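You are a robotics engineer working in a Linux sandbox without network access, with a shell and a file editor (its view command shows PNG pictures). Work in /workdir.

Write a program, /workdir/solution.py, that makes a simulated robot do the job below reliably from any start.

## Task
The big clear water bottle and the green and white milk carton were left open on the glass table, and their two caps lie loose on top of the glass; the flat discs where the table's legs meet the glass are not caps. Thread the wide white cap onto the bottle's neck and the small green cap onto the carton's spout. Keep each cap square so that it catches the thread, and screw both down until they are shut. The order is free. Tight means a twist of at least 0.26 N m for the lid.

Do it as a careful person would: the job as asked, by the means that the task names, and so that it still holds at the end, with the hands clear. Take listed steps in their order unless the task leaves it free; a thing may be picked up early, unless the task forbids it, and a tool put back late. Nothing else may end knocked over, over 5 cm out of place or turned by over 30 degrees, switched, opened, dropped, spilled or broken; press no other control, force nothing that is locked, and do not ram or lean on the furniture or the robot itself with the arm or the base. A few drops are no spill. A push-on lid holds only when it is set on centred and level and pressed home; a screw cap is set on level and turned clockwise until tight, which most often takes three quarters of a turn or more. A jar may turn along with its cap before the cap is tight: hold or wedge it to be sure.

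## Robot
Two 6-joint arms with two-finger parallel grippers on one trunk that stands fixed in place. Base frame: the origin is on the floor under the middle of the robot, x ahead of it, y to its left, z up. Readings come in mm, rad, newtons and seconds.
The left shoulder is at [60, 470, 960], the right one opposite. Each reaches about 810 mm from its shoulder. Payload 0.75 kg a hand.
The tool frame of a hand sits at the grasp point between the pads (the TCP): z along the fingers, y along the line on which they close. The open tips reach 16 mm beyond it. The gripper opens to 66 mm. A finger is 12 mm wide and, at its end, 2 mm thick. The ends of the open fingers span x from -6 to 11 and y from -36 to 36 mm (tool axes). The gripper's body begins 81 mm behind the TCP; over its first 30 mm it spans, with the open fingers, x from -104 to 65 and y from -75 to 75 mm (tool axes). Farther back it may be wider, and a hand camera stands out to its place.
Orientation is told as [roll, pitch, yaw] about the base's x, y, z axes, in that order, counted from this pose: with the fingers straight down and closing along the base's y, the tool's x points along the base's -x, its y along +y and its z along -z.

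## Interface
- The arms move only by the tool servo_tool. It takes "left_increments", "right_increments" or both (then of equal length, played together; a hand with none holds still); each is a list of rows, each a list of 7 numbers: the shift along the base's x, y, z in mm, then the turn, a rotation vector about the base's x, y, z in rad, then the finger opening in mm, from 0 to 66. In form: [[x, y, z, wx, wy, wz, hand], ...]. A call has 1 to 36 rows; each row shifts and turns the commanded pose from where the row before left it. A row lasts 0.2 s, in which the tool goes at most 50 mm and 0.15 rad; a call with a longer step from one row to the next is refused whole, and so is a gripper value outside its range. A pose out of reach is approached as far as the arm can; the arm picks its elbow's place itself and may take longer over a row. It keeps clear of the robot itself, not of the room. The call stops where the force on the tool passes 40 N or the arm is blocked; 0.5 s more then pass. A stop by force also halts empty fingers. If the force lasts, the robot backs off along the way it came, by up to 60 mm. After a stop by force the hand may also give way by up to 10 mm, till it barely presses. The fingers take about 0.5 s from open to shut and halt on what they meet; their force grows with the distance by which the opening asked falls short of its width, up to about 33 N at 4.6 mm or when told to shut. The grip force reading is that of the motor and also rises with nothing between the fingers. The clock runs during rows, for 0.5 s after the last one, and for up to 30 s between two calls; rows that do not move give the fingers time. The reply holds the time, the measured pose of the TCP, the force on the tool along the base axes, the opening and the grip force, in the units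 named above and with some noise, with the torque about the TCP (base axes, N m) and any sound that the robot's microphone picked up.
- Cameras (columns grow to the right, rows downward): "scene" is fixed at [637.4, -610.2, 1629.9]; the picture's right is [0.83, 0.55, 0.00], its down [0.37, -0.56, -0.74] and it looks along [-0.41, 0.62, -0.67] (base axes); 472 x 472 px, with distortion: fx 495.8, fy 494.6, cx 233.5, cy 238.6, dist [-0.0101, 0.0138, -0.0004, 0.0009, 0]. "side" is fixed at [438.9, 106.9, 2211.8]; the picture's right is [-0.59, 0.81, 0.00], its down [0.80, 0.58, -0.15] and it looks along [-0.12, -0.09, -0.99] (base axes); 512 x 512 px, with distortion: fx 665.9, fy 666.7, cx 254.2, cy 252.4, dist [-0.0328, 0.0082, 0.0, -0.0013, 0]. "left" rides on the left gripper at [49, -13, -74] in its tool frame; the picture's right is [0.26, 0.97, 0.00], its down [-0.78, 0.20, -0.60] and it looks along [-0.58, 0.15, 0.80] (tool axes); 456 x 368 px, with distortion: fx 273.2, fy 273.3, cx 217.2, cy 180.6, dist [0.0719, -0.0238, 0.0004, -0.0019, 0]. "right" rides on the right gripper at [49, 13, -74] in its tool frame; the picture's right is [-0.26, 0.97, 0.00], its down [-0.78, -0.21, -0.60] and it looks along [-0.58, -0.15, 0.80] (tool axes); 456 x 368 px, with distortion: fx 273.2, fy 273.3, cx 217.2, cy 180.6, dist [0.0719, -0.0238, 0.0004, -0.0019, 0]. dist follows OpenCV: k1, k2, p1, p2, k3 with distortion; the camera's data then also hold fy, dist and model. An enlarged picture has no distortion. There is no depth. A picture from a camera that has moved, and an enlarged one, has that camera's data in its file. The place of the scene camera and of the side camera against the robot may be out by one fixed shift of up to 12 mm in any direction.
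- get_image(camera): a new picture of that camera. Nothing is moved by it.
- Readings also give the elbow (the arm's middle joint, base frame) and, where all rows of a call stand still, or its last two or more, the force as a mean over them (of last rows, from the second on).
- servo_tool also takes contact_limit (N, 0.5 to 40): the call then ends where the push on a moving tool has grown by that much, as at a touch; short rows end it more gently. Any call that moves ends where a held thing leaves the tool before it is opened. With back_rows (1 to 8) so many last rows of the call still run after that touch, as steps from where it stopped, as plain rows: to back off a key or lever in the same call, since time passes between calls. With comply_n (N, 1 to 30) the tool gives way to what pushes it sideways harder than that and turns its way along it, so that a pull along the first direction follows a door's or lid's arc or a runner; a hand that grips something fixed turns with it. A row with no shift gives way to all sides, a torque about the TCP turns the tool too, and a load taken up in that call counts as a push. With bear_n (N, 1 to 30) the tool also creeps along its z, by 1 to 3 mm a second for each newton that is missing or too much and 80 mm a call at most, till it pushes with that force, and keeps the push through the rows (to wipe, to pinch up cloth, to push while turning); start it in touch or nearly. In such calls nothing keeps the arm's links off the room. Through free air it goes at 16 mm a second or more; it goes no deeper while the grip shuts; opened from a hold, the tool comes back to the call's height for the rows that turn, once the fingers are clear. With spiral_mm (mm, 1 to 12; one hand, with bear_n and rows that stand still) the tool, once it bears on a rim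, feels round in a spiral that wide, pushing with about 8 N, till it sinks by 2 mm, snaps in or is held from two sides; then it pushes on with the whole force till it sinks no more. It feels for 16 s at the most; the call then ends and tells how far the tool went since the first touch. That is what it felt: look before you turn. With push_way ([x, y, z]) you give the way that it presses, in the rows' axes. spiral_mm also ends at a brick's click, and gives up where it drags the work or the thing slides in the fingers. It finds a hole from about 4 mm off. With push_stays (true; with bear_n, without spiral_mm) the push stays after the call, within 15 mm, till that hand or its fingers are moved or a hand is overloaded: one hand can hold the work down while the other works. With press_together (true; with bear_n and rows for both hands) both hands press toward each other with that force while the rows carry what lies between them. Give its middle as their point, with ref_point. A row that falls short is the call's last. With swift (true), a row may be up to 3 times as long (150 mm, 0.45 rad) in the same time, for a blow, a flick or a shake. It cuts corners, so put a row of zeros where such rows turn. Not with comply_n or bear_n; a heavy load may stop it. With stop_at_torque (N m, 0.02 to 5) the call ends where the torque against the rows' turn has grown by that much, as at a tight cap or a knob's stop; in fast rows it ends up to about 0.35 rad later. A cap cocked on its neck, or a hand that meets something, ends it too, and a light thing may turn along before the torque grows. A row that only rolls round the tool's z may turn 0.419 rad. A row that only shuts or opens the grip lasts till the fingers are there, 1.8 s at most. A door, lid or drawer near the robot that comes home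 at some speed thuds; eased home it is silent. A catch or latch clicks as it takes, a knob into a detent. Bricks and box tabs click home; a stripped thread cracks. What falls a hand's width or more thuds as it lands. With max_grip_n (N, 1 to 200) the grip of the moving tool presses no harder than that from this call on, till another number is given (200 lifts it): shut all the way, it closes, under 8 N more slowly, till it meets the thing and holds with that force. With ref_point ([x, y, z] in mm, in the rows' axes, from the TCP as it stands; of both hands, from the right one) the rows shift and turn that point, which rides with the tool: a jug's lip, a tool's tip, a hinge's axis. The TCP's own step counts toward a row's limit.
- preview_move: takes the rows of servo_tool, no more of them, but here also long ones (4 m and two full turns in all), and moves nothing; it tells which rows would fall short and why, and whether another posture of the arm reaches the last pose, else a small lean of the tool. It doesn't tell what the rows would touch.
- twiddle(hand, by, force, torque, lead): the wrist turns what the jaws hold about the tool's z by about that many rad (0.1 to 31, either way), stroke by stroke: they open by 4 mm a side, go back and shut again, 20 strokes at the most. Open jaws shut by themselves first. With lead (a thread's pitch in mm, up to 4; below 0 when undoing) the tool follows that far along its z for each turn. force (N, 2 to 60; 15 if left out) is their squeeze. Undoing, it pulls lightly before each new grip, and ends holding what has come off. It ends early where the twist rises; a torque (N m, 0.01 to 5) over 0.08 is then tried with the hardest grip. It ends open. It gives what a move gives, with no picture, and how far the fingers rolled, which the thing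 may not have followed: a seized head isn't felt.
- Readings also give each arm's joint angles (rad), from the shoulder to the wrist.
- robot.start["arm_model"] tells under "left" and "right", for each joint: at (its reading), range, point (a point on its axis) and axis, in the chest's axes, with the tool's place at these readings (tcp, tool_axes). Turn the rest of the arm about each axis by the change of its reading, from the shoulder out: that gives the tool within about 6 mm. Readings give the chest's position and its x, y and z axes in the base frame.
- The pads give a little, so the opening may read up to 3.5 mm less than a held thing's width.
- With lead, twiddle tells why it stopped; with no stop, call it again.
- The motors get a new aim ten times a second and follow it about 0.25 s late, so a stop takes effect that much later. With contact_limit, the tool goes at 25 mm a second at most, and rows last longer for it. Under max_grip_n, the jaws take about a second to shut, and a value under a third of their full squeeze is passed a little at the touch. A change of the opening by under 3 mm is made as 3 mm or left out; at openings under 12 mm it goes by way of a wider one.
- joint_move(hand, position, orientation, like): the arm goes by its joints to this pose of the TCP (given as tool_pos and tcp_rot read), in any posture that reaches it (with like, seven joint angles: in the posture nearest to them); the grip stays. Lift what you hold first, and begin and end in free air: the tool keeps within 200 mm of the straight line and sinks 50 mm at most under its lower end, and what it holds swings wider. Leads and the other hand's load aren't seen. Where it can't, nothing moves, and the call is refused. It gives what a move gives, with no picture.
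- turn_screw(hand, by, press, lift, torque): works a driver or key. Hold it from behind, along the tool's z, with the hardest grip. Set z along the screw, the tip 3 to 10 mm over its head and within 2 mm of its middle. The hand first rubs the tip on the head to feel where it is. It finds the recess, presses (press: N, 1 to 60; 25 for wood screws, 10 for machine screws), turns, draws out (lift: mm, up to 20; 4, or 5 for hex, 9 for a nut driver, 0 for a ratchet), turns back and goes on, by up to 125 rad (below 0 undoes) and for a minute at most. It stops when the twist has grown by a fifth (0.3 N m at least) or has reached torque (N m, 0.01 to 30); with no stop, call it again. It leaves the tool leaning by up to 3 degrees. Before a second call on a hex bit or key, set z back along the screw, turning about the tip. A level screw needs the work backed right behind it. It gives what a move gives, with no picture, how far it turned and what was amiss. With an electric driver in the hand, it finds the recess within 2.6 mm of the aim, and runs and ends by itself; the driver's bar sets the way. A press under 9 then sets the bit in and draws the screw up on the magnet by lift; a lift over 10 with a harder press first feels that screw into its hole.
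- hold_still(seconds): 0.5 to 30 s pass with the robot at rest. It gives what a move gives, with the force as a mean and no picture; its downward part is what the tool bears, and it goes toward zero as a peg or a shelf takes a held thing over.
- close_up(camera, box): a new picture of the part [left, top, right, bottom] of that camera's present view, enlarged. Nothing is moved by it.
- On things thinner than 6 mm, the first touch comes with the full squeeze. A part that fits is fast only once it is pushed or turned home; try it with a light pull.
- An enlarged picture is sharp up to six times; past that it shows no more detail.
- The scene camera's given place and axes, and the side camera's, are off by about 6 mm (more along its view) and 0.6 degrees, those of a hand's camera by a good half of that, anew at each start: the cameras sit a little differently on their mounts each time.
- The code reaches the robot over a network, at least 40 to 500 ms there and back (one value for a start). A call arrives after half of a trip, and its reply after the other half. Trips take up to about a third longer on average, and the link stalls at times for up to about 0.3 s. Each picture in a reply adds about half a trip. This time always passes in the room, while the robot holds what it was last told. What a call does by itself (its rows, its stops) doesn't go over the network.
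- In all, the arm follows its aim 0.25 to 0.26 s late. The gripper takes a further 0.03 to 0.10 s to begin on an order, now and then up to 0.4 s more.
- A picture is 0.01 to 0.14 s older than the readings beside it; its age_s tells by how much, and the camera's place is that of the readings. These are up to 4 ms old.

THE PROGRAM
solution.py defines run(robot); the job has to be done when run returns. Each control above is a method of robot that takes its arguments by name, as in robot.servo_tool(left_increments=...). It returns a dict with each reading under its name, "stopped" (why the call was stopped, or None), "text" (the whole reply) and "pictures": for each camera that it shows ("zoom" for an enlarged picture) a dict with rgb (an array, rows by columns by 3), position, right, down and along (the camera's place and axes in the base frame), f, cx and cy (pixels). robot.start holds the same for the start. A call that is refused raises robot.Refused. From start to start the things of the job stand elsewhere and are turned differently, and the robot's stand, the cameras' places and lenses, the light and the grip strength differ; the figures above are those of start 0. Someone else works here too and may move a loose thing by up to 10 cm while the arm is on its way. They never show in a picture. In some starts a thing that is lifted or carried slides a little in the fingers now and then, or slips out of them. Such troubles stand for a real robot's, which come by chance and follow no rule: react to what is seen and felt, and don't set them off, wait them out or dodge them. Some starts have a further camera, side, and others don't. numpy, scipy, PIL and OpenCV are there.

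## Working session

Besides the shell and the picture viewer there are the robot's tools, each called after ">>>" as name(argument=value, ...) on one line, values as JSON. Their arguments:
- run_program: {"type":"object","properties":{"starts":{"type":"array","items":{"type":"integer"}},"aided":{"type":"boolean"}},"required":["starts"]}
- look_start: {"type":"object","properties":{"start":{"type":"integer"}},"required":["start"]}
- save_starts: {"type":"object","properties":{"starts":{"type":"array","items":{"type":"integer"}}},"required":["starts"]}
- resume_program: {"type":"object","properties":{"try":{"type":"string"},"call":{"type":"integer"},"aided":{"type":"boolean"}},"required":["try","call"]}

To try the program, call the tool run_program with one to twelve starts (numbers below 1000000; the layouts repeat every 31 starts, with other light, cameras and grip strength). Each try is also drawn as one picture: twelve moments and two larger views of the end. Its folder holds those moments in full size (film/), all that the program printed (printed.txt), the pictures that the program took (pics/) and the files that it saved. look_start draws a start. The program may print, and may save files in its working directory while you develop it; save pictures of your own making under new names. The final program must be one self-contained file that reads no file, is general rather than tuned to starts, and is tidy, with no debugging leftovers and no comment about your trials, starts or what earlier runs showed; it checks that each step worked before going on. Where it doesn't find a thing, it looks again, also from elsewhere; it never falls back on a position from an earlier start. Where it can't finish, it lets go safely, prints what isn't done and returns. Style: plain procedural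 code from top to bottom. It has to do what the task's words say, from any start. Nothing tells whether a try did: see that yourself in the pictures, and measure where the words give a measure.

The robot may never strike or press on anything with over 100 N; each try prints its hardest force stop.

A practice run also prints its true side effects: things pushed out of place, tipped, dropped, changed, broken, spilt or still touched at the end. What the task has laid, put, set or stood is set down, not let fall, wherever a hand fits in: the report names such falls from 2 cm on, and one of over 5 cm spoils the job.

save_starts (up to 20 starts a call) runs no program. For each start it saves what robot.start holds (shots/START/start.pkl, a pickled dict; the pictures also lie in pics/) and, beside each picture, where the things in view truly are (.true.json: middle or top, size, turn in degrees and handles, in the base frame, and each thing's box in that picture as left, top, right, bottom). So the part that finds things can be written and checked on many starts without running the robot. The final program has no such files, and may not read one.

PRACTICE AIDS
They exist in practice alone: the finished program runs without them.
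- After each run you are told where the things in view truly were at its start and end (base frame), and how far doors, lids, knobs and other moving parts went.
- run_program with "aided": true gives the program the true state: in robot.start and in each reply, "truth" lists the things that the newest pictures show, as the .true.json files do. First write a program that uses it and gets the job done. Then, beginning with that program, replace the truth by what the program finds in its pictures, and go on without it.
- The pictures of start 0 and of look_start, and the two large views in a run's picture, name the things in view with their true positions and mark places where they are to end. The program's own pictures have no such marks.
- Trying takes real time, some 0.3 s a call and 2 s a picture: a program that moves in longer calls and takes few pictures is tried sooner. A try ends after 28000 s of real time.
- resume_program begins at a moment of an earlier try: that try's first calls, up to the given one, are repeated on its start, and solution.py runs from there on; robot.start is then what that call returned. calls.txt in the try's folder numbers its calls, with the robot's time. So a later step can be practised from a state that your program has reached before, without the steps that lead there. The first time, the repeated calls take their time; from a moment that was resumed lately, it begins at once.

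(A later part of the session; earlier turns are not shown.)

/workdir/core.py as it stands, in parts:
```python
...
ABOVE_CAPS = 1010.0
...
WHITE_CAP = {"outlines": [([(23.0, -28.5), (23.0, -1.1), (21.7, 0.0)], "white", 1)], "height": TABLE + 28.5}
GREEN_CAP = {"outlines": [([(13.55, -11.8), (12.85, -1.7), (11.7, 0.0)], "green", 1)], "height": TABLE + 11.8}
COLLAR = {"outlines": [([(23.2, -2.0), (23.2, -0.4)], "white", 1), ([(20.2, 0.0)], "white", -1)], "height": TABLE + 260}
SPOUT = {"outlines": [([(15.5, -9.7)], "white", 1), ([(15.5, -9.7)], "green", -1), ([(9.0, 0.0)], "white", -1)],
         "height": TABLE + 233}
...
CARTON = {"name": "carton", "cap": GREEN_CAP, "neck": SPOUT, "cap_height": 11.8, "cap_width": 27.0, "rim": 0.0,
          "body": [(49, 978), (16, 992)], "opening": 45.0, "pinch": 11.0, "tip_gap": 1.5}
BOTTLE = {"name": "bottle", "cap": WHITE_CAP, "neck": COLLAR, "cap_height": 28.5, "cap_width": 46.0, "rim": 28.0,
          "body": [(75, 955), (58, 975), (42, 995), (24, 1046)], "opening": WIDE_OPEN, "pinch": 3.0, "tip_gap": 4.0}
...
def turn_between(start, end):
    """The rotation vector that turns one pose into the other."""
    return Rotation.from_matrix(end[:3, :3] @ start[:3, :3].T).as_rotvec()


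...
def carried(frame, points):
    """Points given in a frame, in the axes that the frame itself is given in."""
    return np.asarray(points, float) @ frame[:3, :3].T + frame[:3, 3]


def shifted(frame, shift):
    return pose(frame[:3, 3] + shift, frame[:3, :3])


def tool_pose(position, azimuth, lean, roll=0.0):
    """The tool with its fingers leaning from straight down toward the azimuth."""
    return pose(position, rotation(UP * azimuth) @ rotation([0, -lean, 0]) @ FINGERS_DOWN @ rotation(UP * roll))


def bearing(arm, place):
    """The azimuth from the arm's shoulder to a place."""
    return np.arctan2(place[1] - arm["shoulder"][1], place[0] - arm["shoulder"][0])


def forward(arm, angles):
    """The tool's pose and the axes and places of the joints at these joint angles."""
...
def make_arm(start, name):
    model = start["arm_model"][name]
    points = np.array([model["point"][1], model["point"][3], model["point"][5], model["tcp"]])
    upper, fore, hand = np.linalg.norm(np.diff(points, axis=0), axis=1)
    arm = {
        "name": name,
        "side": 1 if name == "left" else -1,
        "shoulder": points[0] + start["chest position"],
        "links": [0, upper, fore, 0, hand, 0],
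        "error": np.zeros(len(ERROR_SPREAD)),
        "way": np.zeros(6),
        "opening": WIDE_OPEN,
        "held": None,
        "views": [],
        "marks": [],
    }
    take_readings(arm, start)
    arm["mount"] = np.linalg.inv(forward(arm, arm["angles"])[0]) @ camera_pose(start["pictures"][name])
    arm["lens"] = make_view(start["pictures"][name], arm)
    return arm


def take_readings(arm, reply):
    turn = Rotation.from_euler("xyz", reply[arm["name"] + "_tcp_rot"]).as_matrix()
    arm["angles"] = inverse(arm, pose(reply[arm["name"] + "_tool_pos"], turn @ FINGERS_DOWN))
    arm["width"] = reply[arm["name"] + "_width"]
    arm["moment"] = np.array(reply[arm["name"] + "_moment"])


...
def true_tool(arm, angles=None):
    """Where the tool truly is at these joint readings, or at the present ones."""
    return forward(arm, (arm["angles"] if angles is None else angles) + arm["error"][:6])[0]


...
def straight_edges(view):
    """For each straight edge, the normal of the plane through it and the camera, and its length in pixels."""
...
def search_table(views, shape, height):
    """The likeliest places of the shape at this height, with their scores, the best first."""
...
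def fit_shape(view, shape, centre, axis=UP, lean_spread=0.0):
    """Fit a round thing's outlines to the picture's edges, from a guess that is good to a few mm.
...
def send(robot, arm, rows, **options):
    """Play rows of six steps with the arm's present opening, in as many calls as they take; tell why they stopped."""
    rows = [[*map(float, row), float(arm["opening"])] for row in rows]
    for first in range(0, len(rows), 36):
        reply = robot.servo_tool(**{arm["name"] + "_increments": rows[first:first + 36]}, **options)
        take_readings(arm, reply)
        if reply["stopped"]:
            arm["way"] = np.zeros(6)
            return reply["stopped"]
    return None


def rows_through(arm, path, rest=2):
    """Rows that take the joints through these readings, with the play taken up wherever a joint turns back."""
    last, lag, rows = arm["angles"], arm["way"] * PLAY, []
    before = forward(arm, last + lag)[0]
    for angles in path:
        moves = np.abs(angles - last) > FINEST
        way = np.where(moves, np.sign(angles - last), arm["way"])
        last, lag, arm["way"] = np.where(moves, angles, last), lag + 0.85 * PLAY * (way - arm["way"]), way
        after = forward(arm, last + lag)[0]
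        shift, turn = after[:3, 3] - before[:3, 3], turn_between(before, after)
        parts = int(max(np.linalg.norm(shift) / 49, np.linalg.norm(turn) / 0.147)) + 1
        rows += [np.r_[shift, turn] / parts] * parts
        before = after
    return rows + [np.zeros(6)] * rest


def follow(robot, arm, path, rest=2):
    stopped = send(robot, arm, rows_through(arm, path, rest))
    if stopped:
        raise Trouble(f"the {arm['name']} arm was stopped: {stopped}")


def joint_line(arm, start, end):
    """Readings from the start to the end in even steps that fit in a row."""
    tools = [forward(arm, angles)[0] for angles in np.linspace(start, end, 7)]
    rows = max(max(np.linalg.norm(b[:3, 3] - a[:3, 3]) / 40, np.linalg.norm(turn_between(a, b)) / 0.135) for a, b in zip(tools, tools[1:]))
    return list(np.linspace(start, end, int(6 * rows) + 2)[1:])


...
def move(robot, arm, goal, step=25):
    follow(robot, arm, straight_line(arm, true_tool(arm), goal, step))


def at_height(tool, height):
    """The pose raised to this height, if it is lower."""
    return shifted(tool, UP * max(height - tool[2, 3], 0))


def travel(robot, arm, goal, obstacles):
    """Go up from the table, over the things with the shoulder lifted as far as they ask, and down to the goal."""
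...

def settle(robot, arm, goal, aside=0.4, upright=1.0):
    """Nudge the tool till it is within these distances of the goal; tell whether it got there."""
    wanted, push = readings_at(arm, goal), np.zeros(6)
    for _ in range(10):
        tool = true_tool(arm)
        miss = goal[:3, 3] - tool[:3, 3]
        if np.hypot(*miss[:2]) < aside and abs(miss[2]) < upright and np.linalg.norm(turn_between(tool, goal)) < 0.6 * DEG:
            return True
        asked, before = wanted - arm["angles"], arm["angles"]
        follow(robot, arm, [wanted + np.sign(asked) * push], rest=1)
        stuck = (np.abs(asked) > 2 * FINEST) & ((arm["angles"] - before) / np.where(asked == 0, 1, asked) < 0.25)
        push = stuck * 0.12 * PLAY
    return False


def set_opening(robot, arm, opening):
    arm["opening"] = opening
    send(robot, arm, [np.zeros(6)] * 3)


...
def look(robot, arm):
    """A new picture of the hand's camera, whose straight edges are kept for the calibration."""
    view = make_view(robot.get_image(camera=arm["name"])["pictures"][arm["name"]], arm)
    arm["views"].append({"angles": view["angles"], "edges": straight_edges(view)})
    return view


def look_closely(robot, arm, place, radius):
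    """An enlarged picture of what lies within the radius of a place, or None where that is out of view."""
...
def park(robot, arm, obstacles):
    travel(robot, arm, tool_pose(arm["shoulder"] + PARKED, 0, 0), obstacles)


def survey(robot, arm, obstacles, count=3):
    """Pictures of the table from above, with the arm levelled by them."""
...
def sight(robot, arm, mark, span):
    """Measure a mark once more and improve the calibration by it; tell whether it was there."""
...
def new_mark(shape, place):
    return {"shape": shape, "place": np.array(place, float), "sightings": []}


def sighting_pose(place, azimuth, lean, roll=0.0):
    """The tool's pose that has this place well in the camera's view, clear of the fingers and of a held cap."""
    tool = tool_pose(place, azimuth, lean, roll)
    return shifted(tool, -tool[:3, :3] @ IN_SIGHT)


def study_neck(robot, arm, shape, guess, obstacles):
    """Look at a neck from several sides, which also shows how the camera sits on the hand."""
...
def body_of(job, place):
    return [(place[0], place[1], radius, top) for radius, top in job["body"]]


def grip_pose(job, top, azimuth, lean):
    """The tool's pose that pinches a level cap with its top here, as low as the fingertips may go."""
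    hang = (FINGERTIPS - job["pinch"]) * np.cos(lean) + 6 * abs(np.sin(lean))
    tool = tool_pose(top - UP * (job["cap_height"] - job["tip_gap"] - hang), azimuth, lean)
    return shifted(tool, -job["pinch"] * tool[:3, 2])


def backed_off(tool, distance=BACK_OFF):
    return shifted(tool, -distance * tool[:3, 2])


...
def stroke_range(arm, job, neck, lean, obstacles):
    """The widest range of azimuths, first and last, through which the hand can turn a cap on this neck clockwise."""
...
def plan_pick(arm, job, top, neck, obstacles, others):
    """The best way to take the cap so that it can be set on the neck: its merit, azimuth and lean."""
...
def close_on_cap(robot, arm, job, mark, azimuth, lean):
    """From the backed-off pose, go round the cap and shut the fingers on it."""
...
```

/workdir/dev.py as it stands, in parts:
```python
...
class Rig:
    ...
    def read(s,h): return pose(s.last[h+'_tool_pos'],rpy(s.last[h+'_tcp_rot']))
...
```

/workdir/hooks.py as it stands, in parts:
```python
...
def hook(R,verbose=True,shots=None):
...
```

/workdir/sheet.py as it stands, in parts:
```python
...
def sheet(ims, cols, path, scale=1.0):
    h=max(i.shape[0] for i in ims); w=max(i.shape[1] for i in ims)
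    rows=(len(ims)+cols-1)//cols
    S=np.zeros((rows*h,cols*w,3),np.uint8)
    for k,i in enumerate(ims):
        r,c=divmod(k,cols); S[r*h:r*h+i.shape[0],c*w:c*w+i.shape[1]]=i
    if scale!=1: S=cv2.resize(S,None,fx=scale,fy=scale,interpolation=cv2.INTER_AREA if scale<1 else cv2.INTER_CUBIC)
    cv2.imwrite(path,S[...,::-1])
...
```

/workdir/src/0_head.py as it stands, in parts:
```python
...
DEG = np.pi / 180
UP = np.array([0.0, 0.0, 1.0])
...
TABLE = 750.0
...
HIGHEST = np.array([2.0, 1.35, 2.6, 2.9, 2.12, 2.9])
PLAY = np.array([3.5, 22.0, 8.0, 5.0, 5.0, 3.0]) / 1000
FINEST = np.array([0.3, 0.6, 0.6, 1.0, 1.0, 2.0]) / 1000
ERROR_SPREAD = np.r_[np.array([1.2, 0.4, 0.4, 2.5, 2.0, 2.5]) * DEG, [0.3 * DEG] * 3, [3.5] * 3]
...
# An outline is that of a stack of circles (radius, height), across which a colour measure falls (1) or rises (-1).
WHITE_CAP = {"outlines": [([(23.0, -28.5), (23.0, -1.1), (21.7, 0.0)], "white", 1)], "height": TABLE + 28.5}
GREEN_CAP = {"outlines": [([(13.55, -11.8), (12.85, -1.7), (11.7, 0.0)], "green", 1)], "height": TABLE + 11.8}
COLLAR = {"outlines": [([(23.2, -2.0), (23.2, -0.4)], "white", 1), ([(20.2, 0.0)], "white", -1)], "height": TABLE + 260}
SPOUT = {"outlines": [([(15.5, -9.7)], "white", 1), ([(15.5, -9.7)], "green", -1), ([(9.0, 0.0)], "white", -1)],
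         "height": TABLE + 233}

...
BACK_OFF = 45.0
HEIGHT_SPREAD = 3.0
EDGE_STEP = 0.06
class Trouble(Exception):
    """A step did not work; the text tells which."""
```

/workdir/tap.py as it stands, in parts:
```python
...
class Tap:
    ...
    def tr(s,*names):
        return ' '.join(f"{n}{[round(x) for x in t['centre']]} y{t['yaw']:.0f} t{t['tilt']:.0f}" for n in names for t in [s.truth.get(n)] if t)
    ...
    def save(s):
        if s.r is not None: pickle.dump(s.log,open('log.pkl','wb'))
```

```bash
cd /workdir; python - <<'E'
import re
p='src/0_head.py'; s=open(p).read()
s=s.replace('''PLAY = np.array([3.5, 22.0, 8.0, 5.0, 5.0, 3.0]) / 1000
''','''PLAY = np.array([2.5, 23.0, 7.0, 1.5, 1.5, 1.5]) / 1000
FRICTION = np.array([0.7, 3.45, 2.2, 0.13, 0.42, 0.08])
REST_TORQUE = np.array([0.0, 0.8, 0.2, 0.0, 0.0, 0.0])
''')
s=s.replace('''[([(23.0, -28.5), (23.0, -1.1), (21.7, 0.0)], "white", 1)], "height": TABLE + 28.5}''','''[([(22.7, -28.1), (22.7, -1.1), (21.4, 0.0)], "white", 1)], "height": TABLE + 28.2}''')
s=s.replace('"height": TABLE + 11.8}','"height": TABLE + 11.3}')
s=s.replace('''[([(23.2, -2.0), (23.2, -0.4)], "white", 1), ([(20.2, 0.0)], "white", -1)], "height": TABLE + 260}''','''[([(22.75, -2.0), (22.75, -0.4)], "white", 1), ([(19.8, 0.0)], "white", -1)], "height": TABLE + 260.6}''')
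s=s.replace('''[([(15.5, -9.7)], "white", 1), ([(15.5, -9.7)], "green", -1), ([(9.0, 0.0)], "white", -1)],
         "height": TABLE + 233}''','''[([(16.15, -10.1)], "white", 1), ([(16.15, -10.1)], "green", -1), ([(9.4, 0.0)], "white", -1)],
         "height": TABLE + 232.7}''')
s=s.replace('HEIGHT_SPREAD = 3.0','HEIGHT_SPREAD = 2.0')
open(p,'w').write(s)
p='src/1_geometry.py'; s=open(p).read()
s=s.replace('''        "way": np.zeros(6),
''','')
s=s.replace('''def take_readings(arm, reply):
''','''def take_readings(arm, reply):
    """Note the joint angles and, from their torques, on which side of its play each joint rests."""
''')
s=s.replace('''    arm["moment"] = np.array(reply[arm["name"] + "_moment"])
''','''    arm["force"], arm["moment"] = np.array(reply[arm["name"] + "_force"]), np.array(reply[arm["name"] + "_moment"])
    _, axes, places = forward(arm, arm["angles"])
    torques = np.r_[np.cross(axes[:3], places[4] - places[:3]) @ arm["force"] / 1000, axes[3:] @ arm["moment"]]
    arm["way"] = np.clip((REST_TORQUE - torques) / FRICTION, -1.3, 1.3)
''')
open(p,'w').write(s)
p='src/4_motion.py'; s=open(p).read()
s=s.replace('''            arm["way"] = np.zeros(6)
''','')
a=s.index('def rows_through'); b=s.index('def joint_line')
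s=s[:a]+'''def rows_through(arm, path, rest=2):
    """Rows that take the joints through these readings, with the play taken up wherever a joint turns back."""
    last, way, rows = arm["angles"], arm["way"], []
    lag = way * PLAY
    before = forward(arm, last + lag)[0]
    for angles in path:
        moves = np.abs(angles - last) > FINEST
        new_way = np.where(moves, np.sign(angles - last), way)
        last, lag, way = np.where(moves, angles, last), lag + 0.9 * PLAY * (new_way - way), new_way
        after = forward(arm, last + lag)[0]
        shift, turn = after[:3, 3] - before[:3, 3], turn_between(before, after)
        parts = int(max(np.linalg.norm(shift) / 49, np.linalg.norm(turn) / 0.147)) + 1
        rows += [np.r_[shift, turn] / parts] * parts
        before = after
    return rows + [np.zeros(6)] * rest


def follow(robot, arm, path, rest=2):
    stopped = send(robot, arm, rows_through(arm, path, rest))
    if stopped:
        raise Trouble(f"the {arm['name']} arm was stopped: {stopped}")


'''+s[b:]
a=s.index('def settle'); b=s.index('def set_opening')
s=s[:a]+'''def settle(robot, arm, goal, aside=0.5, upright=1.5):
    """Nudge the tool till it is within these distances of the goal, by the joints with the least play that can do it."""
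    tolerance = np.array([aside, aside, upright, DEG, DEG, 2 * DEG])
    for _ in range(10):
        tool, axes, places = forward(arm, arm["angles"] + arm["error"][:6])
        miss = np.r_[goal[:3, 3] - tool[:3, 3], turn_between(tool, goal)] / tolerance
        if max(np.hypot(*miss[:2]), abs(miss[2]), np.hypot(*miss[3:5]), abs(miss[5])) < 1:
            return True
        effects = np.c_[np.cross(axes, tool[:3, 3] - places), axes].T / tolerance[:, None]
        for joints in ([0, 3, 4, 5], [0, 2, 3, 4, 5], [0, 1, 2, 3, 4, 5]):
            step = np.zeros(6)
            step[joints] = np.linalg.lstsq(effects[:, joints], miss, rcond=None)[0]
            if np.abs(effects @ step - miss).max() < 0.7:
                break
        follow(robot, arm, [arm["angles"] + 0.85 * step], rest=1)
    return False


'''+s[b:]
open(p,'w').write(s)
E
./build.sh
cat > solution.py <<'E'
import sys; sys.path.insert(0,'/workdir')
from tap import *
import core as C
from core import *
from hooks import hook
def prog(R):
    say,_=hook(R,True); rng=np.random.default_rng(1)
    arm=make_arm(R.start,'left')
    for P,lean in [([420,180,1070],0),([300,100,830],0),([450,60,1110],35)]:
        for i in range(5):
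            G=tool_pose(P+rng.normal(size=3)*[15,15,10],bearing(arm,P)+rng.normal()*0.3,lean*DEG); 
            if i==0: C.travel(R,arm,G,[])
            else: C.move(R,arm,G)
            say('moved',true_tool(arm)[:3,3]-G[:3,3],arm['way'])
            C.settle(R,arm,G)
            H=shifted(G,-12*UP); C.move(R,arm,H,4); say('   down',true_tool(arm)[:3,3]-H[:3,3])
def run(robot):
    R=Tap(robot)
    try: prog(R)
    finally: R.save()
E
```

```text
(no output)
```

>>> run_program(starts=[15])

```text
start 15: the program ran to its end; ended at 127 s after 101 calls; force stops 0; side effects: none; picture: runs/017_start15/film.png
truly, at the start (base frame, mm): big water bottle middle [430.0, 0.0, 894.0], turned -90.0 degrees; milk carton middle [510.0, 250.0, 866.0], turned -143.0 degrees; lid middle [310.0, -130.0, 764.0], turned -90.0 degrees; lid middle [290.0, 100.0, 755.0], turned -90.0 degrees
truly, at the end (base frame, mm): big water bottle middle [445.0, -26.0, 894.0], turned -76.0 degrees; milk carton middle [510.0, 250.0, 866.0], turned -143.0 degrees; lid middle [290.0, 100.0, 755.0], turned -90.0 degrees; lid middle [310.0, -130.0, 764.0], turned -90.0 degrees
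38 -1.3 ] [-0.27 -0.34  0.36]
[8|11]    down [-0.58 -0.62 -0.8 ]
[9|13] moved [ 1.72  1.9  -0.23] [-0.51  0.62 -0.37  0.69  0.03 -0.75]
[13|17] settle True 4 [ 0.22 -0.3  -0.63] [-0.08  0.7   0.17]
[14|18]    down [-0.68  1.3  -1.03]
[15|20] moved [ 0.23 -1.41  2.32] [-0.2  -0.9  -0.97  0.68  1.   -0.73]
[19|24] settle True 4 [-0.17 -0.11  1.42] [ 0.14 -0.21 -0.04]
[20|25]    down [-0.37  2.09  2.92]
[21|27] moved [1.35 3.24 1.62] [-0.64 -0.87  0.57  0.92  0.01 -0.61]
[27|32] settle True 6 [-0.25  0.34 -1.08] [ 0.    0.   -0.25]
[28|34]    down [-0.75 -0.46 -3.28]
[29|36] moved [ 0.5  -1.51  2.12] [ 1.07  0.85 -0.64 -1.09  0.96  0.47]
[39|46] settle False 10 [0.   0.29 1.02] [ 0.11  0.29 -0.03]
[40|47]    down [-1.4  -2.11 -1.08]
[41|50] settle True 0 [-1.02 -0.87  4.  ] [ 0.21 -0.55  0.2 ]
[42|52] moved [-0.52  1.13 11.46] [ 1.3   1.3   1.3  -1.3   1.3   0.71]
[44|54] settle True 2 [-0.22 -0.37 -1.14] [ 0.07  0.09 -0.14]
[45|56]    down [ 1.08 -2.37  6.66]
[46|58] moved [-0.33  1.44 -4.95] [-0.7   0.72 -0.73  0.24  0.51  0.73]
[49|60] settle True 3 [-0.03  0.14  1.25] [ 0.26 -0.    0.01]
[50|62]    down [ 0.47  0.84 -1.55]
[51|64] moved [-0.9  -3.66  2.52] [ 0.96 -0.93 -0.68 -0.69  0.97 -0.08]
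[52|65] settle True 1 [0.4  0.14 0.92] [-0.   -0.   -0.34]
[53|67]    down [-0.2   3.04 -1.88]
[54|69] moved [-0.14 -2.14  0.43] [ 0.49 -0.61  0.9   0.38 -0.92  0.3 ]
[56|71] settle True 2 [0.16 0.16 0.63] [0.2  0.2  0.32]
[57|73]    down [-2.34  3.06 -0.97]
[58|74] moved [-0.89  1.12 -1.87] [ 0.32  0.83 -0.99 -0.17  1.3   1.06]
[66|82] settle True 8 [ 0.01 -0.28  0.53] [ 0.66  0.46 -0.07]
[67|84]    down [ 1.71 -1.18  4.23]
[68|88] moved [ 6.41 -2.15  3.22] [ 0.56  0.12 -0.45 -0.57 -0.79 -0.1 ]
[78|98] settle False 10 [1.51 0.95 5.92] [-0.97 -0.77  0.56]
[79|100]    down [-1.19  0.05 -1.88]
[80|101] moved [ 1.07 -2.03 -1.66] [ 0.39  0.7  -0.83  0.58  0.9  -0.09]
[81|102] settle True 1 [ 0.37 -0.03  0.34] [0.31 0.45 0.18]
[82|104]    down [-0.13  1.27 -0.96]
[83|106] moved [-0.01 -0.07  0.39] [ 0.49  0.8  -0.74 -0.61  0.89 -0.08]
[83|106] settle True 0 [-0.01 -0.07  0.39] [-0.59 -0.01 -0.2 ]
[84|107]    down [0.29 0.63 0.99]
[85|109] moved [-0.17  0.92  0.91] [ 0.16  0.78 -0.62 -0.64  0.97 -0.6 ]
[88|112] settle True 3 [ 0.03 -0.48  0.61] [ 0.03 -0.09  0.7 ]
[89|113]    down [ 0.43 -0.28  2.11]
[90|115] moved [-0.42  3.1   1.49] [-0.18 -1.    0.06 -0.45  0.18 -0.72]
[100|125] settle False 10 [ 0.18 -0.5  -2.31] [0.25 0.32 0.2 ]
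[101|127]    down [-0.52  1.   -1.41]
```

```bash
cd /workdir; cat runs/017_start15/printed.txt | head -60
```

```text
[1|3] moved [ 0.82  0.48 -7.2 ] [ 1.04  1.08 -0.19 -0.68 -0.91 -0.01]
[7|9] settle True 6 [ 0.12  0.38 -1.3 ] [-0.27 -0.34  0.36]
[8|11]    down [-0.58 -0.62 -0.8 ]
[9|13] moved [ 1.72  1.9  -0.23] [-0.51  0.62 -0.37  0.69  0.03 -0.75]
[13|17] settle True 4 [ 0.22 -0.3  -0.63] [-0.08  0.7   0.17]
[14|18]    down [-0.68  1.3  -1.03]
[15|20] moved [ 0.23 -1.41  2.32] [-0.2  -0.9  -0.97  0.68  1.   -0.73]
[19|24] settle True 4 [-0.17 -0.11  1.42] [ 0.14 -0.21 -0.04]
[20|25]    down [-0.37  2.09  2.92]
[21|27] moved [1.35 3.24 1.62] [-0.64 -0.87  0.57  0.92  0.01 -0.61]
[27|32] settle True 6 [-0.25  0.34 -1.08] [ 0.    0.   -0.25]
[28|34]    down [-0.75 -0.46 -3.28]
[29|36] moved [ 0.5  -1.51  2.12] [ 1.07  0.85 -0.64 -1.09  0.96  0.47]
[39|46] settle False 10 [0.   0.29 1.02] [ 0.11  0.29 -0.03]
[40|47]    down [-1.4  -2.11 -1.08]
[41|50] settle True 0 [-1.02 -0.87  4.  ] [ 0.21 -0.55  0.2 ]
[42|52] moved [-0.52  1.13 11.46] [ 1.3   1.3   1.3  -1.3   1.3   0.71]
[44|54] settle True 2 [-0.22 -0.37 -1.14] [ 0.07  0.09 -0.14]
[45|56]    down [ 1.08 -2.37  6.66]
[46|58] moved [-0.33  1.44 -4.95] [-0.7   0.72 -0.73  0.24  0.51  0.73]
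[49|60] settle True 3 [-0.03  0.14  1.25] [ 0.26 -0.    0.01]
[50|62]    down [ 0.47  0.84 -1.55]
[51|64] moved [-0.9  -3.66  2.52] [ 0.96 -0.93 -0.68 -0.69  0.97 -0.08]
[52|65] settle True 1 [0.4  0.14 0.92] [-0.   -0.   -0.34]
[53|67]    down [-0.2   3.04 -1.88]
[54|69] moved [-0.14 -2.14  0.43] [ 0.49 -0.61  0.9   0.38 -0.92  0.3 ]
[56|71] settle True 2 [0.16 0.16 0.63] [0.2  0.2  0.32]
[57|73]    down [-2.34  3.06 -0.97]
[58|74] moved [-0.89  1.12 -1.87] [ 0.32  0.83 -0.99 -0.17  1.3   1.06]
[66|82] settle True 8 [ 0.01 -0.28  0.53] [ 0.66  0.46 -0.07]
[67|84]    down [ 1.71 -1.18  4.23]
[68|88] moved [ 6.41 -2.15  3.22] [ 0.56  0.12 -0.45 -0.57 -0.79 -0.1 ]
[78|98] settle False 10 [1.51 0.95 5.92] [-0.97 -0.77  0.56]
[79|100]    down [-1.19  0.05 -1.88]
[80|101] moved [ 1.07 -2.03 -1.66] [ 0.39  0.7  -0.83  0.58  0.9  -0.09]
[81|102] settle True 1 [ 0.37 -0.03  0.34] [0.31 0.45 0.18]
[82|104]    down [-0.13  1.27 -0.96]
[83|106] moved [-0.01 -0.07  0.39] [ 0.49  0.8  -0.74 -0.61  0.89 -0.08]
[83|106] settle True 0 [-0.01 -0.07  0.39] [-0.59 -0.01 -0.2 ]
[84|107]    down [0.29 0.63 0.99]
[85|109] moved [-0.17  0.92  0.91] [ 0.16  0.78 -0.62 -0.64  0.97 -0.6 ]
[88|112] settle True 3 [ 0.03 -0.48  0.61] [ 0.03 -0.09  0.7 ]
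[89|113]    down [ 0.43 -0.28  2.11]
[90|115] moved [-0.42  3.1   1.49] [-0.18 -1.    0.06 -0.45  0.18 -0.72]
[100|125] settle False 10 [ 0.18 -0.5  -2.31] [0.25 0.32 0.2 ]
[101|127]    down [-0.52  1.   -1.41]
```

```bash
cd /workdir; cat > solution.py <<'E'
import sys; sys.path.insert(0,'/workdir')
from tap import *
import core as C
from core import *
from hooks import hook
from sheet import sheet
def prog(R,shots):
    say,_=hook(R,True,shots); job=CARTON
    arms={h:make_arm(R.start,h) for h in('left','right')}
    for arm in arms.values(): v=arm['lens']; arm['views'].append({'angles':v['angles'],'edges':straight_edges(v)})
    park(R,arms['right'],[]); arm=arms['left']
    views=survey(R,arm,[])
    P={k:search_table(views,s,s['height'])[0][0] for k,s in dict(gc=GREEN_CAP,wc=WHITE_CAP,b=COLLAR,c=SPOUT).items()}; say(P)
    others=body_of(BOTTLE,P['b']); obst=others+body_of(CARTON,P['c'])
    neck=C.study_neck(R,arm,SPOUT,P['c'],obst); obst=others+body_of(CARTON,neck['place'])
    cap=new_mark(GREEN_CAP,P['gc'])
    _,az,lean=C.plan_pick(arm,job,cap['place'],neck['place'],obst,others)
    arm['opening']=job['opening']
    C.travel(R,arm,at_height(backed_off(grip_pose(job,cap['place'],az,lean)),ABOVE_CAPS),obst); look(R,arm); C.sight(R,arm,cap,25)
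    C.move(R,arm,backed_off(grip_pose(job,cap['place'],az,lean))); look(R,arm); C.sight(R,arm,cap,8); say('cap',cap['place'],R.tr('gc'))
    C.close_on_cap(R,arm,job,cap,az,lean); say('held',arm['held']['centre'],arm['held']['axis'],arm['width'],true_tool(arm)[:3,3],R.tr('gc'))
    def inhand():
        T=true_tool(arm); c=carried(T,arm['held']['centre']); v=look_closely(R,arm,c-5*UP,26); T=true_tool(arm,v['angles'])
        f=C.fit_shape(v,GREEN_CAP,c,T[:3,:3]@arm['held']['axis'],0.03); say('inhand',carried(np.linalg.inv(T),f['centre']),T[:3,:3].T@f['axis'],f['match'],f['seen'],np.sqrt(np.diag(f['spread'])))
    inhand()
    C.move(R,arm,shifted(true_tool(arm),30*UP)); inhand()
    first,last=stroke_range(arm,job,neck['place'],lean,others); say('range',first/DEG,last/DEG)
    C.travel(R,arm,sighting_pose(neck['place'],first,lean),obst); inhand(); look(R,arm); C.sight(R,arm,neck,10); say('neck',neck['place'],R.tr('gc','carton'))
def run(robot):
    R=Tap(robot); shots=[]
    try: prog(R,shots)
    finally: R.save(); sheet([s[1] for s in shots],4,'fits.png')
E
cat sheet.py
```

```text
import sys, pickle, numpy as np, cv2
def sheet(ims, cols, path, scale=1.0):
    h=max(i.shape[0] for i in ims); w=max(i.shape[1] for i in ims)
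    rows=(len(ims)+cols-1)//cols
    S=np.zeros((rows*h,cols*w,3),np.uint8)
    for k,i in enumerate(ims):
        r,c=divmod(k,cols); S[r*h:r*h+i.shape[0],c*w:c*w+i.shape[1]]=i
    if scale!=1: S=cv2.resize(S,None,fx=scale,fy=scale,interpolation=cv2.INTER_AREA if scale<1 else cv2.INTER_CUBIC)
    cv2.imwrite(path,S[...,::-1])
if __name__=='__main__':
    cam=sys.argv[1]; a,b=int(sys.argv[2]),int(sys.argv[3])
    ims=[]
    for i in range(a,b):
        s=pickle.load(open(f'shots/{i}/start.pkl','rb'))
        if cam in s['pictures']:
            im=s['pictures'][cam]['rgb'].copy()
            cv2.putText(im,str(i),(5,20),0,0.7,(255,255,0),2)
            ims.append(im)
    sheet(ims,4,f'v/{cam}_{a}.png')
```

>>> run_program(starts=[3], aided=true)

```text
start 3: the program ran to its end; ended at 77 s after 43 calls; force stops 0; side effects: milk/cap is still touched; picture: runs/018_start3/film.png
truly, at the start (base frame, mm): big water bottle middle [430.0, 0.0, 894.0], turned -90.0 degrees; milk carton middle [467.0, 146.0, 866.0], turned -35.0 degrees; lid middle [310.0, -130.0, 764.0], turned -90.0 degrees; lid middle [290.0, 100.0, 755.0], turned -90.0 degrees
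truly, at the end (base frame, mm): big water bottle middle [430.0, 0.0, 894.0], turned -90.0 degrees; milk carton middle [467.0, 146.0, 866.0], turned -35.0 degrees; lid middle [444.0, 132.0, 1056.0], turned 101.0 degrees; lid middle [310.0, -130.0, 764.0], turned -90.0 degrees
[8|21] {'gc': array([290. ,  96. , 761.3]), 'wc': array([ 312. , -138. ,  778.2]), 'b': array([ 430. ,   -4. , 1010.6]), 'c': array([468. , 142. , 982.7])}
[11|27] measure 983 ok [466.43 143.37 980.96] [-1.57  1.37 -1.74] m0.99 s1.00
[14|32] measure 983 ok [461.29 140.72 981.87] [-4.57 -2.52 -0.61] m0.74 s1.00
[17|39] measure 983 ok [463.76 141.39 982.23] [-1.32 -1.74 -0.2 ] m0.87 s1.00
[20|45] measure 983 ok [464.14 142.69 980.73] [-1.14 -0.64 -1.91] m0.78 s1.00
[23|48] measure 983 ok [466.77 143.97 982.74] [-0.02 -0.13  0.45] m0.96 s1.00
[23|48] neck [466.88 144.07 982.22] err [ 1.    0.12 -0.04 -3.1   0.34  0.13 -0.2   0.15  0.  ] [-2.96  2.51 -2.18]
[23|48] plan left 18.0 260 0 0.7s
[26|53] measure 761 ok [290.04  96.52 763.39] [0.04 0.52 2.09] m0.89 s1.00
[29|57] measure 761 ok [288.1   95.61 760.55] [-1.53 -0.99 -1.49] m1.00 s1.00
[29|57] cap [288.51  96.03 761.3 ] gc[290, 100, 755] y-90 t0
[31|60] settle True 1 [-0.02 -0.83  2.12] [-0.71 -0.35 -0.2 ]
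[34|64] settle True 2 [-0.08  0.2   0.03] [0.49 0.24 0.32]
[35|65] held [ 0.03 -0.    5.73] [ 0.01 -0.01 -1.  ] 26.3 [288.63  95.93 767.03] gc[291, 100, 756] y-90 t0
[36|65] inhand [-1.52  0.62  5.56] [ 0.01  0.   -1.  ] 0.9324324324324325 0.8222222222222222 [0.24 0.34 0.5 ]
[38|67] inhand [-1.5   0.61  5.56] [ 0.01  0.   -1.  ] 0.9305555555555556 0.8 [0.24 0.34 0.5 ]
[38|67] range 126.28560122340473 -203.71439877659526
[41|76] inhand [-2.2   0.7   6.93] [ 0. -0. -1.] 0.8933333333333333 0.8333333333333334 [0.25 0.38 0.52]
[43|76] measure 983 ok [465.52 144.96 981.77] [-1.03  0.91 -0.16] m0.86 s0.80
[43|76] neck [466.57 144.78 981.89] gc[444, 132, 1056] y101 t3 carton[467, 146, 866] y-35 t0
```

```bash
cd /workdir; cat runs/018_start3/printed.txt | head -60
```

```text
[8|21] {'gc': array([290. ,  96. , 761.3]), 'wc': array([ 312. , -138. ,  778.2]), 'b': array([ 430. ,   -4. , 1010.6]), 'c': array([468. , 142. , 982.7])}
[11|27] measure 983 ok [466.43 143.37 980.96] [-1.57  1.37 -1.74] m0.99 s1.00
[14|32] measure 983 ok [461.29 140.72 981.87] [-4.57 -2.52 -0.61] m0.74 s1.00
[17|39] measure 983 ok [463.76 141.39 982.23] [-1.32 -1.74 -0.2 ] m0.87 s1.00
[20|45] measure 983 ok [464.14 142.69 980.73] [-1.14 -0.64 -1.91] m0.78 s1.00
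[23|48] measure 983 ok [466.77 143.97 982.74] [-0.02 -0.13  0.45] m0.96 s1.00
[23|48] neck [466.88 144.07 982.22] err [ 1.    0.12 -0.04 -3.1   0.34  0.13 -0.2   0.15  0.  ] [-2.96  2.51 -2.18]
[23|48] plan left 18.0 260 0 0.7s
[26|53] measure 761 ok [290.04  96.52 763.39] [0.04 0.52 2.09] m0.89 s1.00
[29|57] measure 761 ok [288.1   95.61 760.55] [-1.53 -0.99 -1.49] m1.00 s1.00
[29|57] cap [288.51  96.03 761.3 ] gc[290, 100, 755] y-90 t0
[31|60] settle True 1 [-0.02 -0.83  2.12] [-0.71 -0.35 -0.2 ]
[34|64] settle True 2 [-0.08  0.2   0.03] [0.49 0.24 0.32]
[35|65] held [ 0.03 -0.    5.73] [ 0.01 -0.01 -1.  ] 26.3 [288.63  95.93 767.03] gc[291, 100, 756] y-90 t0
[36|65] inhand [-1.52  0.62  5.56] [ 0.01  0.   -1.  ] 0.9324324324324325 0.8222222222222222 [0.24 0.34 0.5 ]
[38|67] inhand [-1.5   0.61  5.56] [ 0.01  0.   -1.  ] 0.9305555555555556 0.8 [0.24 0.34 0.5 ]
[38|67] range 126.28560122340473 -203.71439877659526
[41|76] inhand [-2.2   0.7   6.93] [ 0. -0. -1.] 0.8933333333333333 0.8333333333333334 [0.25 0.38 0.52]
[43|76] measure 983 ok [465.52 144.96 981.77] [-1.03  0.91 -0.16] m0.86 s0.80
[43|76] neck [466.57 144.78 981.89] gc[444, 132, 1056] y101 t3 carton[467, 146, 866] y-35 t0
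```

View /workdir/runs/018_start3/fits.png

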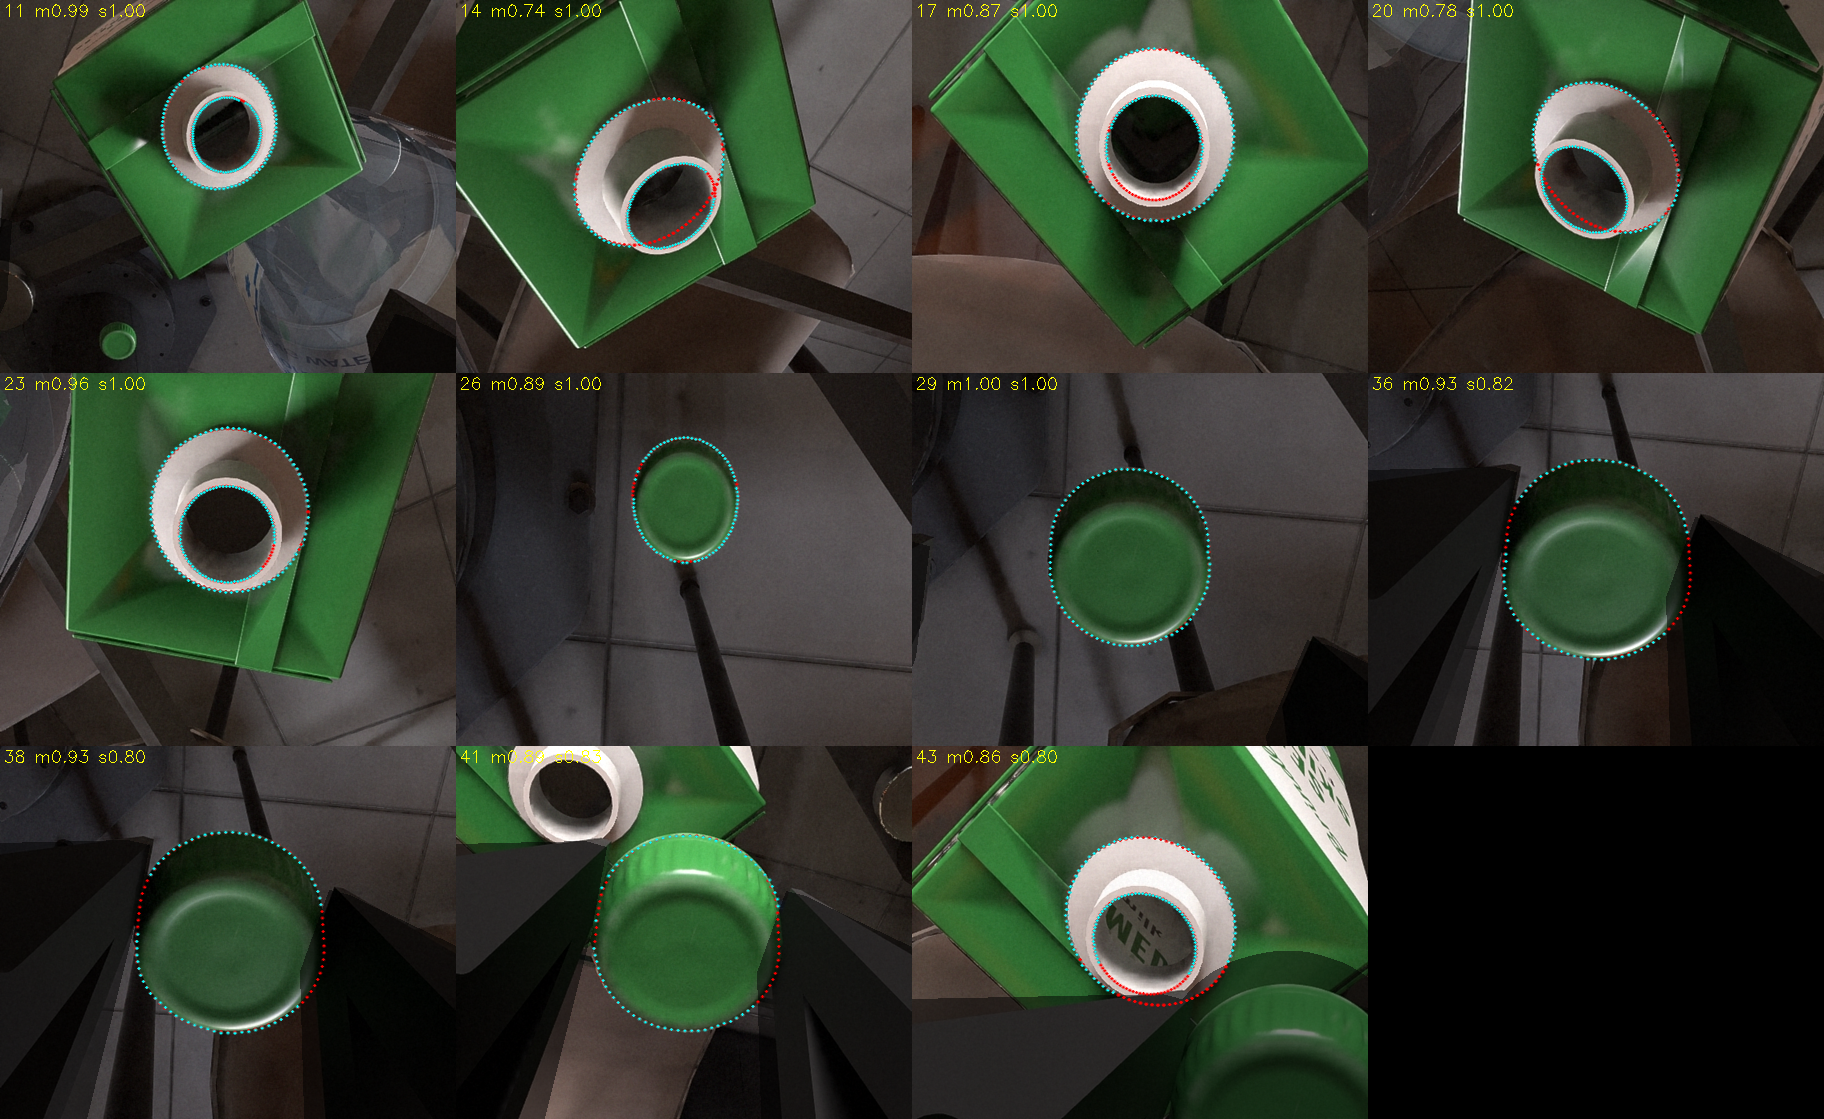

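```bash
cd /workdir; cp solution.py old/e_pick_green.py; python - <<'E'
s=open('solution.py').read()
s=s.replace("def run(robot):\n    R=Tap(robot); shots=[]","""    arm['held']['centre']=np.array([-1.5,0.6,5.6])
    def above(off,gap):
        G=tool_pose([0,0,0],first,lean); return shifted(G,neck['place']+[off[0],off[1],0]+UP*(job['cap_height']+gap)-carried(G,arm['held']['centre']))
    def foot(): return carried(true_tool(arm),arm['held']['centre'])-UP*job['cap_height']-neck['place']
    say,_=hook(R,False,shots); C.settle=C.settle.plain
    for off in [(0,0),(1.5,0),(0,1.5),(-1.5,0),(0,-1.5),(2.5,0),(0,2.5),(-2.5,0),(0,-2.5)]:
        C.move(R,arm,above(off,7),10); C.settle(R,arm,above(off,3.5)); f0=foot()
        st=send(R,arm,[np.zeros(6)]*10,bear_n=4,push_way=[0,0,-1]); say(off,f0,'->',foot(),arm['force'],st,R.tr('gc','carton'))
        C.move(R,arm,shifted(true_tool(arm),10*UP),3)
def run(robot):
    R=Tap(robot,'018_start3',43); shots=[]""")
open('solution.py','w').write(s)
E
```

```text
(no output)
```

>>> resume_program(try="018_start3", call=43, aided=true)

```text
start 3: the program ran to its end; ended at 189 s after 79 calls; force stops 0; side effects: milk/cap is still touched; picture: runs/019_start3/film.png
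truly, at the start (base frame, mm): big water bottle middle [430.0, 0.0, 894.0], turned -90.0 degrees; milk carton middle [467.0, 146.0, 866.0], turned -35.0 degrees; lid middle [310.0, -130.0, 764.0], turned -90.0 degrees; lid middle [290.0, 100.0, 755.0], turned -90.0 degrees
truly, at the end (base frame, mm): big water bottle middle [430.0, 0.0, 894.0], turned -90.0 degrees; milk carton middle [466.0, 146.0, 866.0], turned -35.0 degrees; lid middle [470.0, 145.0, 999.0], turned 133.0 degrees; lid middle [310.0, -130.0, 764.0], turned -90.0 degrees
 [-1.14 -0.64 -1.91] m0.78 s1.00
[23|48] measure 983 ok [466.77 143.97 982.74] [-0.02 -0.13  0.45] m0.96 s1.00
[23|48] neck [466.88 144.07 982.22] err [ 1.    0.12 -0.04 -3.1   0.34  0.13 -0.2   0.15  0.  ] [-2.96  2.51 -2.18]
[23|48] plan left 18.0 260 0 0.7s
[26|53] measure 761 ok [290.04  96.52 763.39] [0.04 0.52 2.09] m0.89 s1.00
[29|57] measure 761 ok [288.1   95.61 760.55] [-1.53 -0.99 -1.49] m1.00 s1.00
[29|57] cap [288.51  96.03 761.3 ] gc[290, 100, 755] y-90 t0
[31|60] settle True 1 [-0.02 -0.83  2.12] [-0.71 -0.35 -0.2 ]
[34|64] settle True 2 [-0.08  0.2   0.03] [0.49 0.24 0.32]
[35|65] held [ 0.03 -0.    5.73] [ 0.01 -0.01 -1.  ] 26.3 [288.63  95.93 767.03] gc[291, 100, 756] y-90 t0
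[36|65] inhand [-1.52  0.62  5.56] [ 0.01  0.   -1.  ] 0.9324324324324325 0.8222222222222222 [0.24 0.34 0.5 ]
[38|67] inhand [-1.5   0.61  5.56] [ 0.01  0.   -1.  ] 0.9305555555555556 0.8 [0.24 0.34 0.5 ]
[38|67] range 126.28560122340473 -203.71439877659526
[41|76] inhand [-2.2   0.7   6.93] [ 0. -0. -1.] 0.8933333333333333 0.8333333333333334 [0.25 0.38 0.52]
[43|76] measure 983 ok [465.52 144.96 981.77] [-1.03  0.91 -0.16] m0.86 s0.80
[43|76] neck [466.57 144.78 981.89] gc[444, 132, 1056] y101 t3 carton[467, 146, 866] y-35 t0
[55|98] (0, 0) [-0.18  0.09  4.25] -> [ 1.4  -1.3  -0.01] [ 21.1 -17.3  12.9] None gc[470, 145, 989] y133 t1 carton[467, 146, 866] y-35 t0
[59|104] (1.5, 0) [1.81 0.08 3.99] -> [ 2.23 -0.29  0.24] [ 17.7 -13.9  22.5] None gc[470, 146, 989] y133 t1 carton[467, 146, 867] y-35 t0
[68|116] (0, 1.5) [0.41 1.33 4.53] -> [0.56 0.63 0.37] [ 21.7 -17.2  12.7] None gc[469, 147, 989] y133 t1 carton[467, 146, 866] y-35 t0
[72|123] (-1.5, 0) [-1.86  0.36  2.4 ] -> [-1.79 -0.25 -4.4 ] [ 15.6 -12.1  19.2] None gc[466, 146, 984] y133 t0 carton[466, 147, 867] y-35 t0
[78|132] (0, -1.5) [ 0.31 -1.58  4.38] -> [ 0.3  -1.65  0.07] [ 17.2 -15.1  22.2] None gc[468, 145, 988] y133 t0 carton[466, 147, 866] y-35 t0
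[91|148] (2.5, 0) [2.41 0.92 2.79] -> [3.48 0.43 0.63] [ 20.8 -17.2  12.6] None gc[471, 147, 989] y133 t1 carton[466, 147, 866] y-35 t0
[104|164] (0, 2.5) [-0.8   2.86  0.63] -> [-0.87  2.58  0.12] [ 20.1 -15.1  18. ] None gc[467, 149, 988] y133 t0 carton[466, 147, 867] y-35 t0
[117|180] (-2.5, 0) [-2.51 -0.1   4.42] -> [-3.12  0.23 -4.23] [ 20.7 -17.3  12.9] None gc[465, 147, 984] y133 t1 carton[465, 146, 867] y-35 t0
[121|187] (0, -2.5) [ 0.19 -2.07  2.4 ] -> [ 0.4  -2.03 -0.03] [ 8.9 -8.  15.3] None gc[468, 145, 988] y133 t1 carton[467, 146, 867] y-35 t0
```

```bash
cd /workdir; python - <<'E'
s=open('old/e_pick_green.py').read()
s=s.replace("def run(robot):\n    R=Tap(robot); shots=[]","""    arm['held']['centre']=np.array([-1.5,0.6,5.6]); neck['place']=np.array([465.52,144.96,981.9])
    def above(az,gap):
        G=tool_pose([0,0,0],az,lean); return shifted(G,neck['place']+UP*(job['cap_height']+gap)-carried(G,arm['held']['centre']))
    def foot(): return carried(true_tool(arm),arm['held']['centre'])-UP*job['cap_height']-neck['place']
    say,_=hook(R,False,shots); C.settle=C.settle.plain
    C.move(R,arm,above(first,7),10)
    for k in range(8):
        C.settle(R,arm,above(first,2.5),0.5,1.2); f0=foot()
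        C.move(R,arm,above(first,-6),3); say(f0,'->',foot(),arm['force'],R.tr('gc','carton'))
        if foot()[2]<-2.5: break
        C.move(R,arm,above(first,3),3)
    st=send(R,arm,[np.zeros(6)]*8,bear_n=5,push_way=[0,0,-1]); say('bear',foot(),arm['force'],st,R.tr('gc','carton'))
    for k in range(10):
        T=true_tool(arm); c=carried(T,arm['held']['centre'])
        st=send(R,arm,[[0,0,0,0,0,-0.105]]*5,bear_n=5,push_way=[0,0,-1],stop_at_torque=0.4)
        say('turn',round(arm['angles'][5]/DEG),foot(),arm['force'],arm['moment'],arm['width'],st,R.tr('gc','carton'))
        if st: print(R.last['text']); break
def run(robot):
    R=Tap(robot,'018_start3',43); shots=[]""")
open('solution.py','w').write(s)
E
```

```text
(no output)
```

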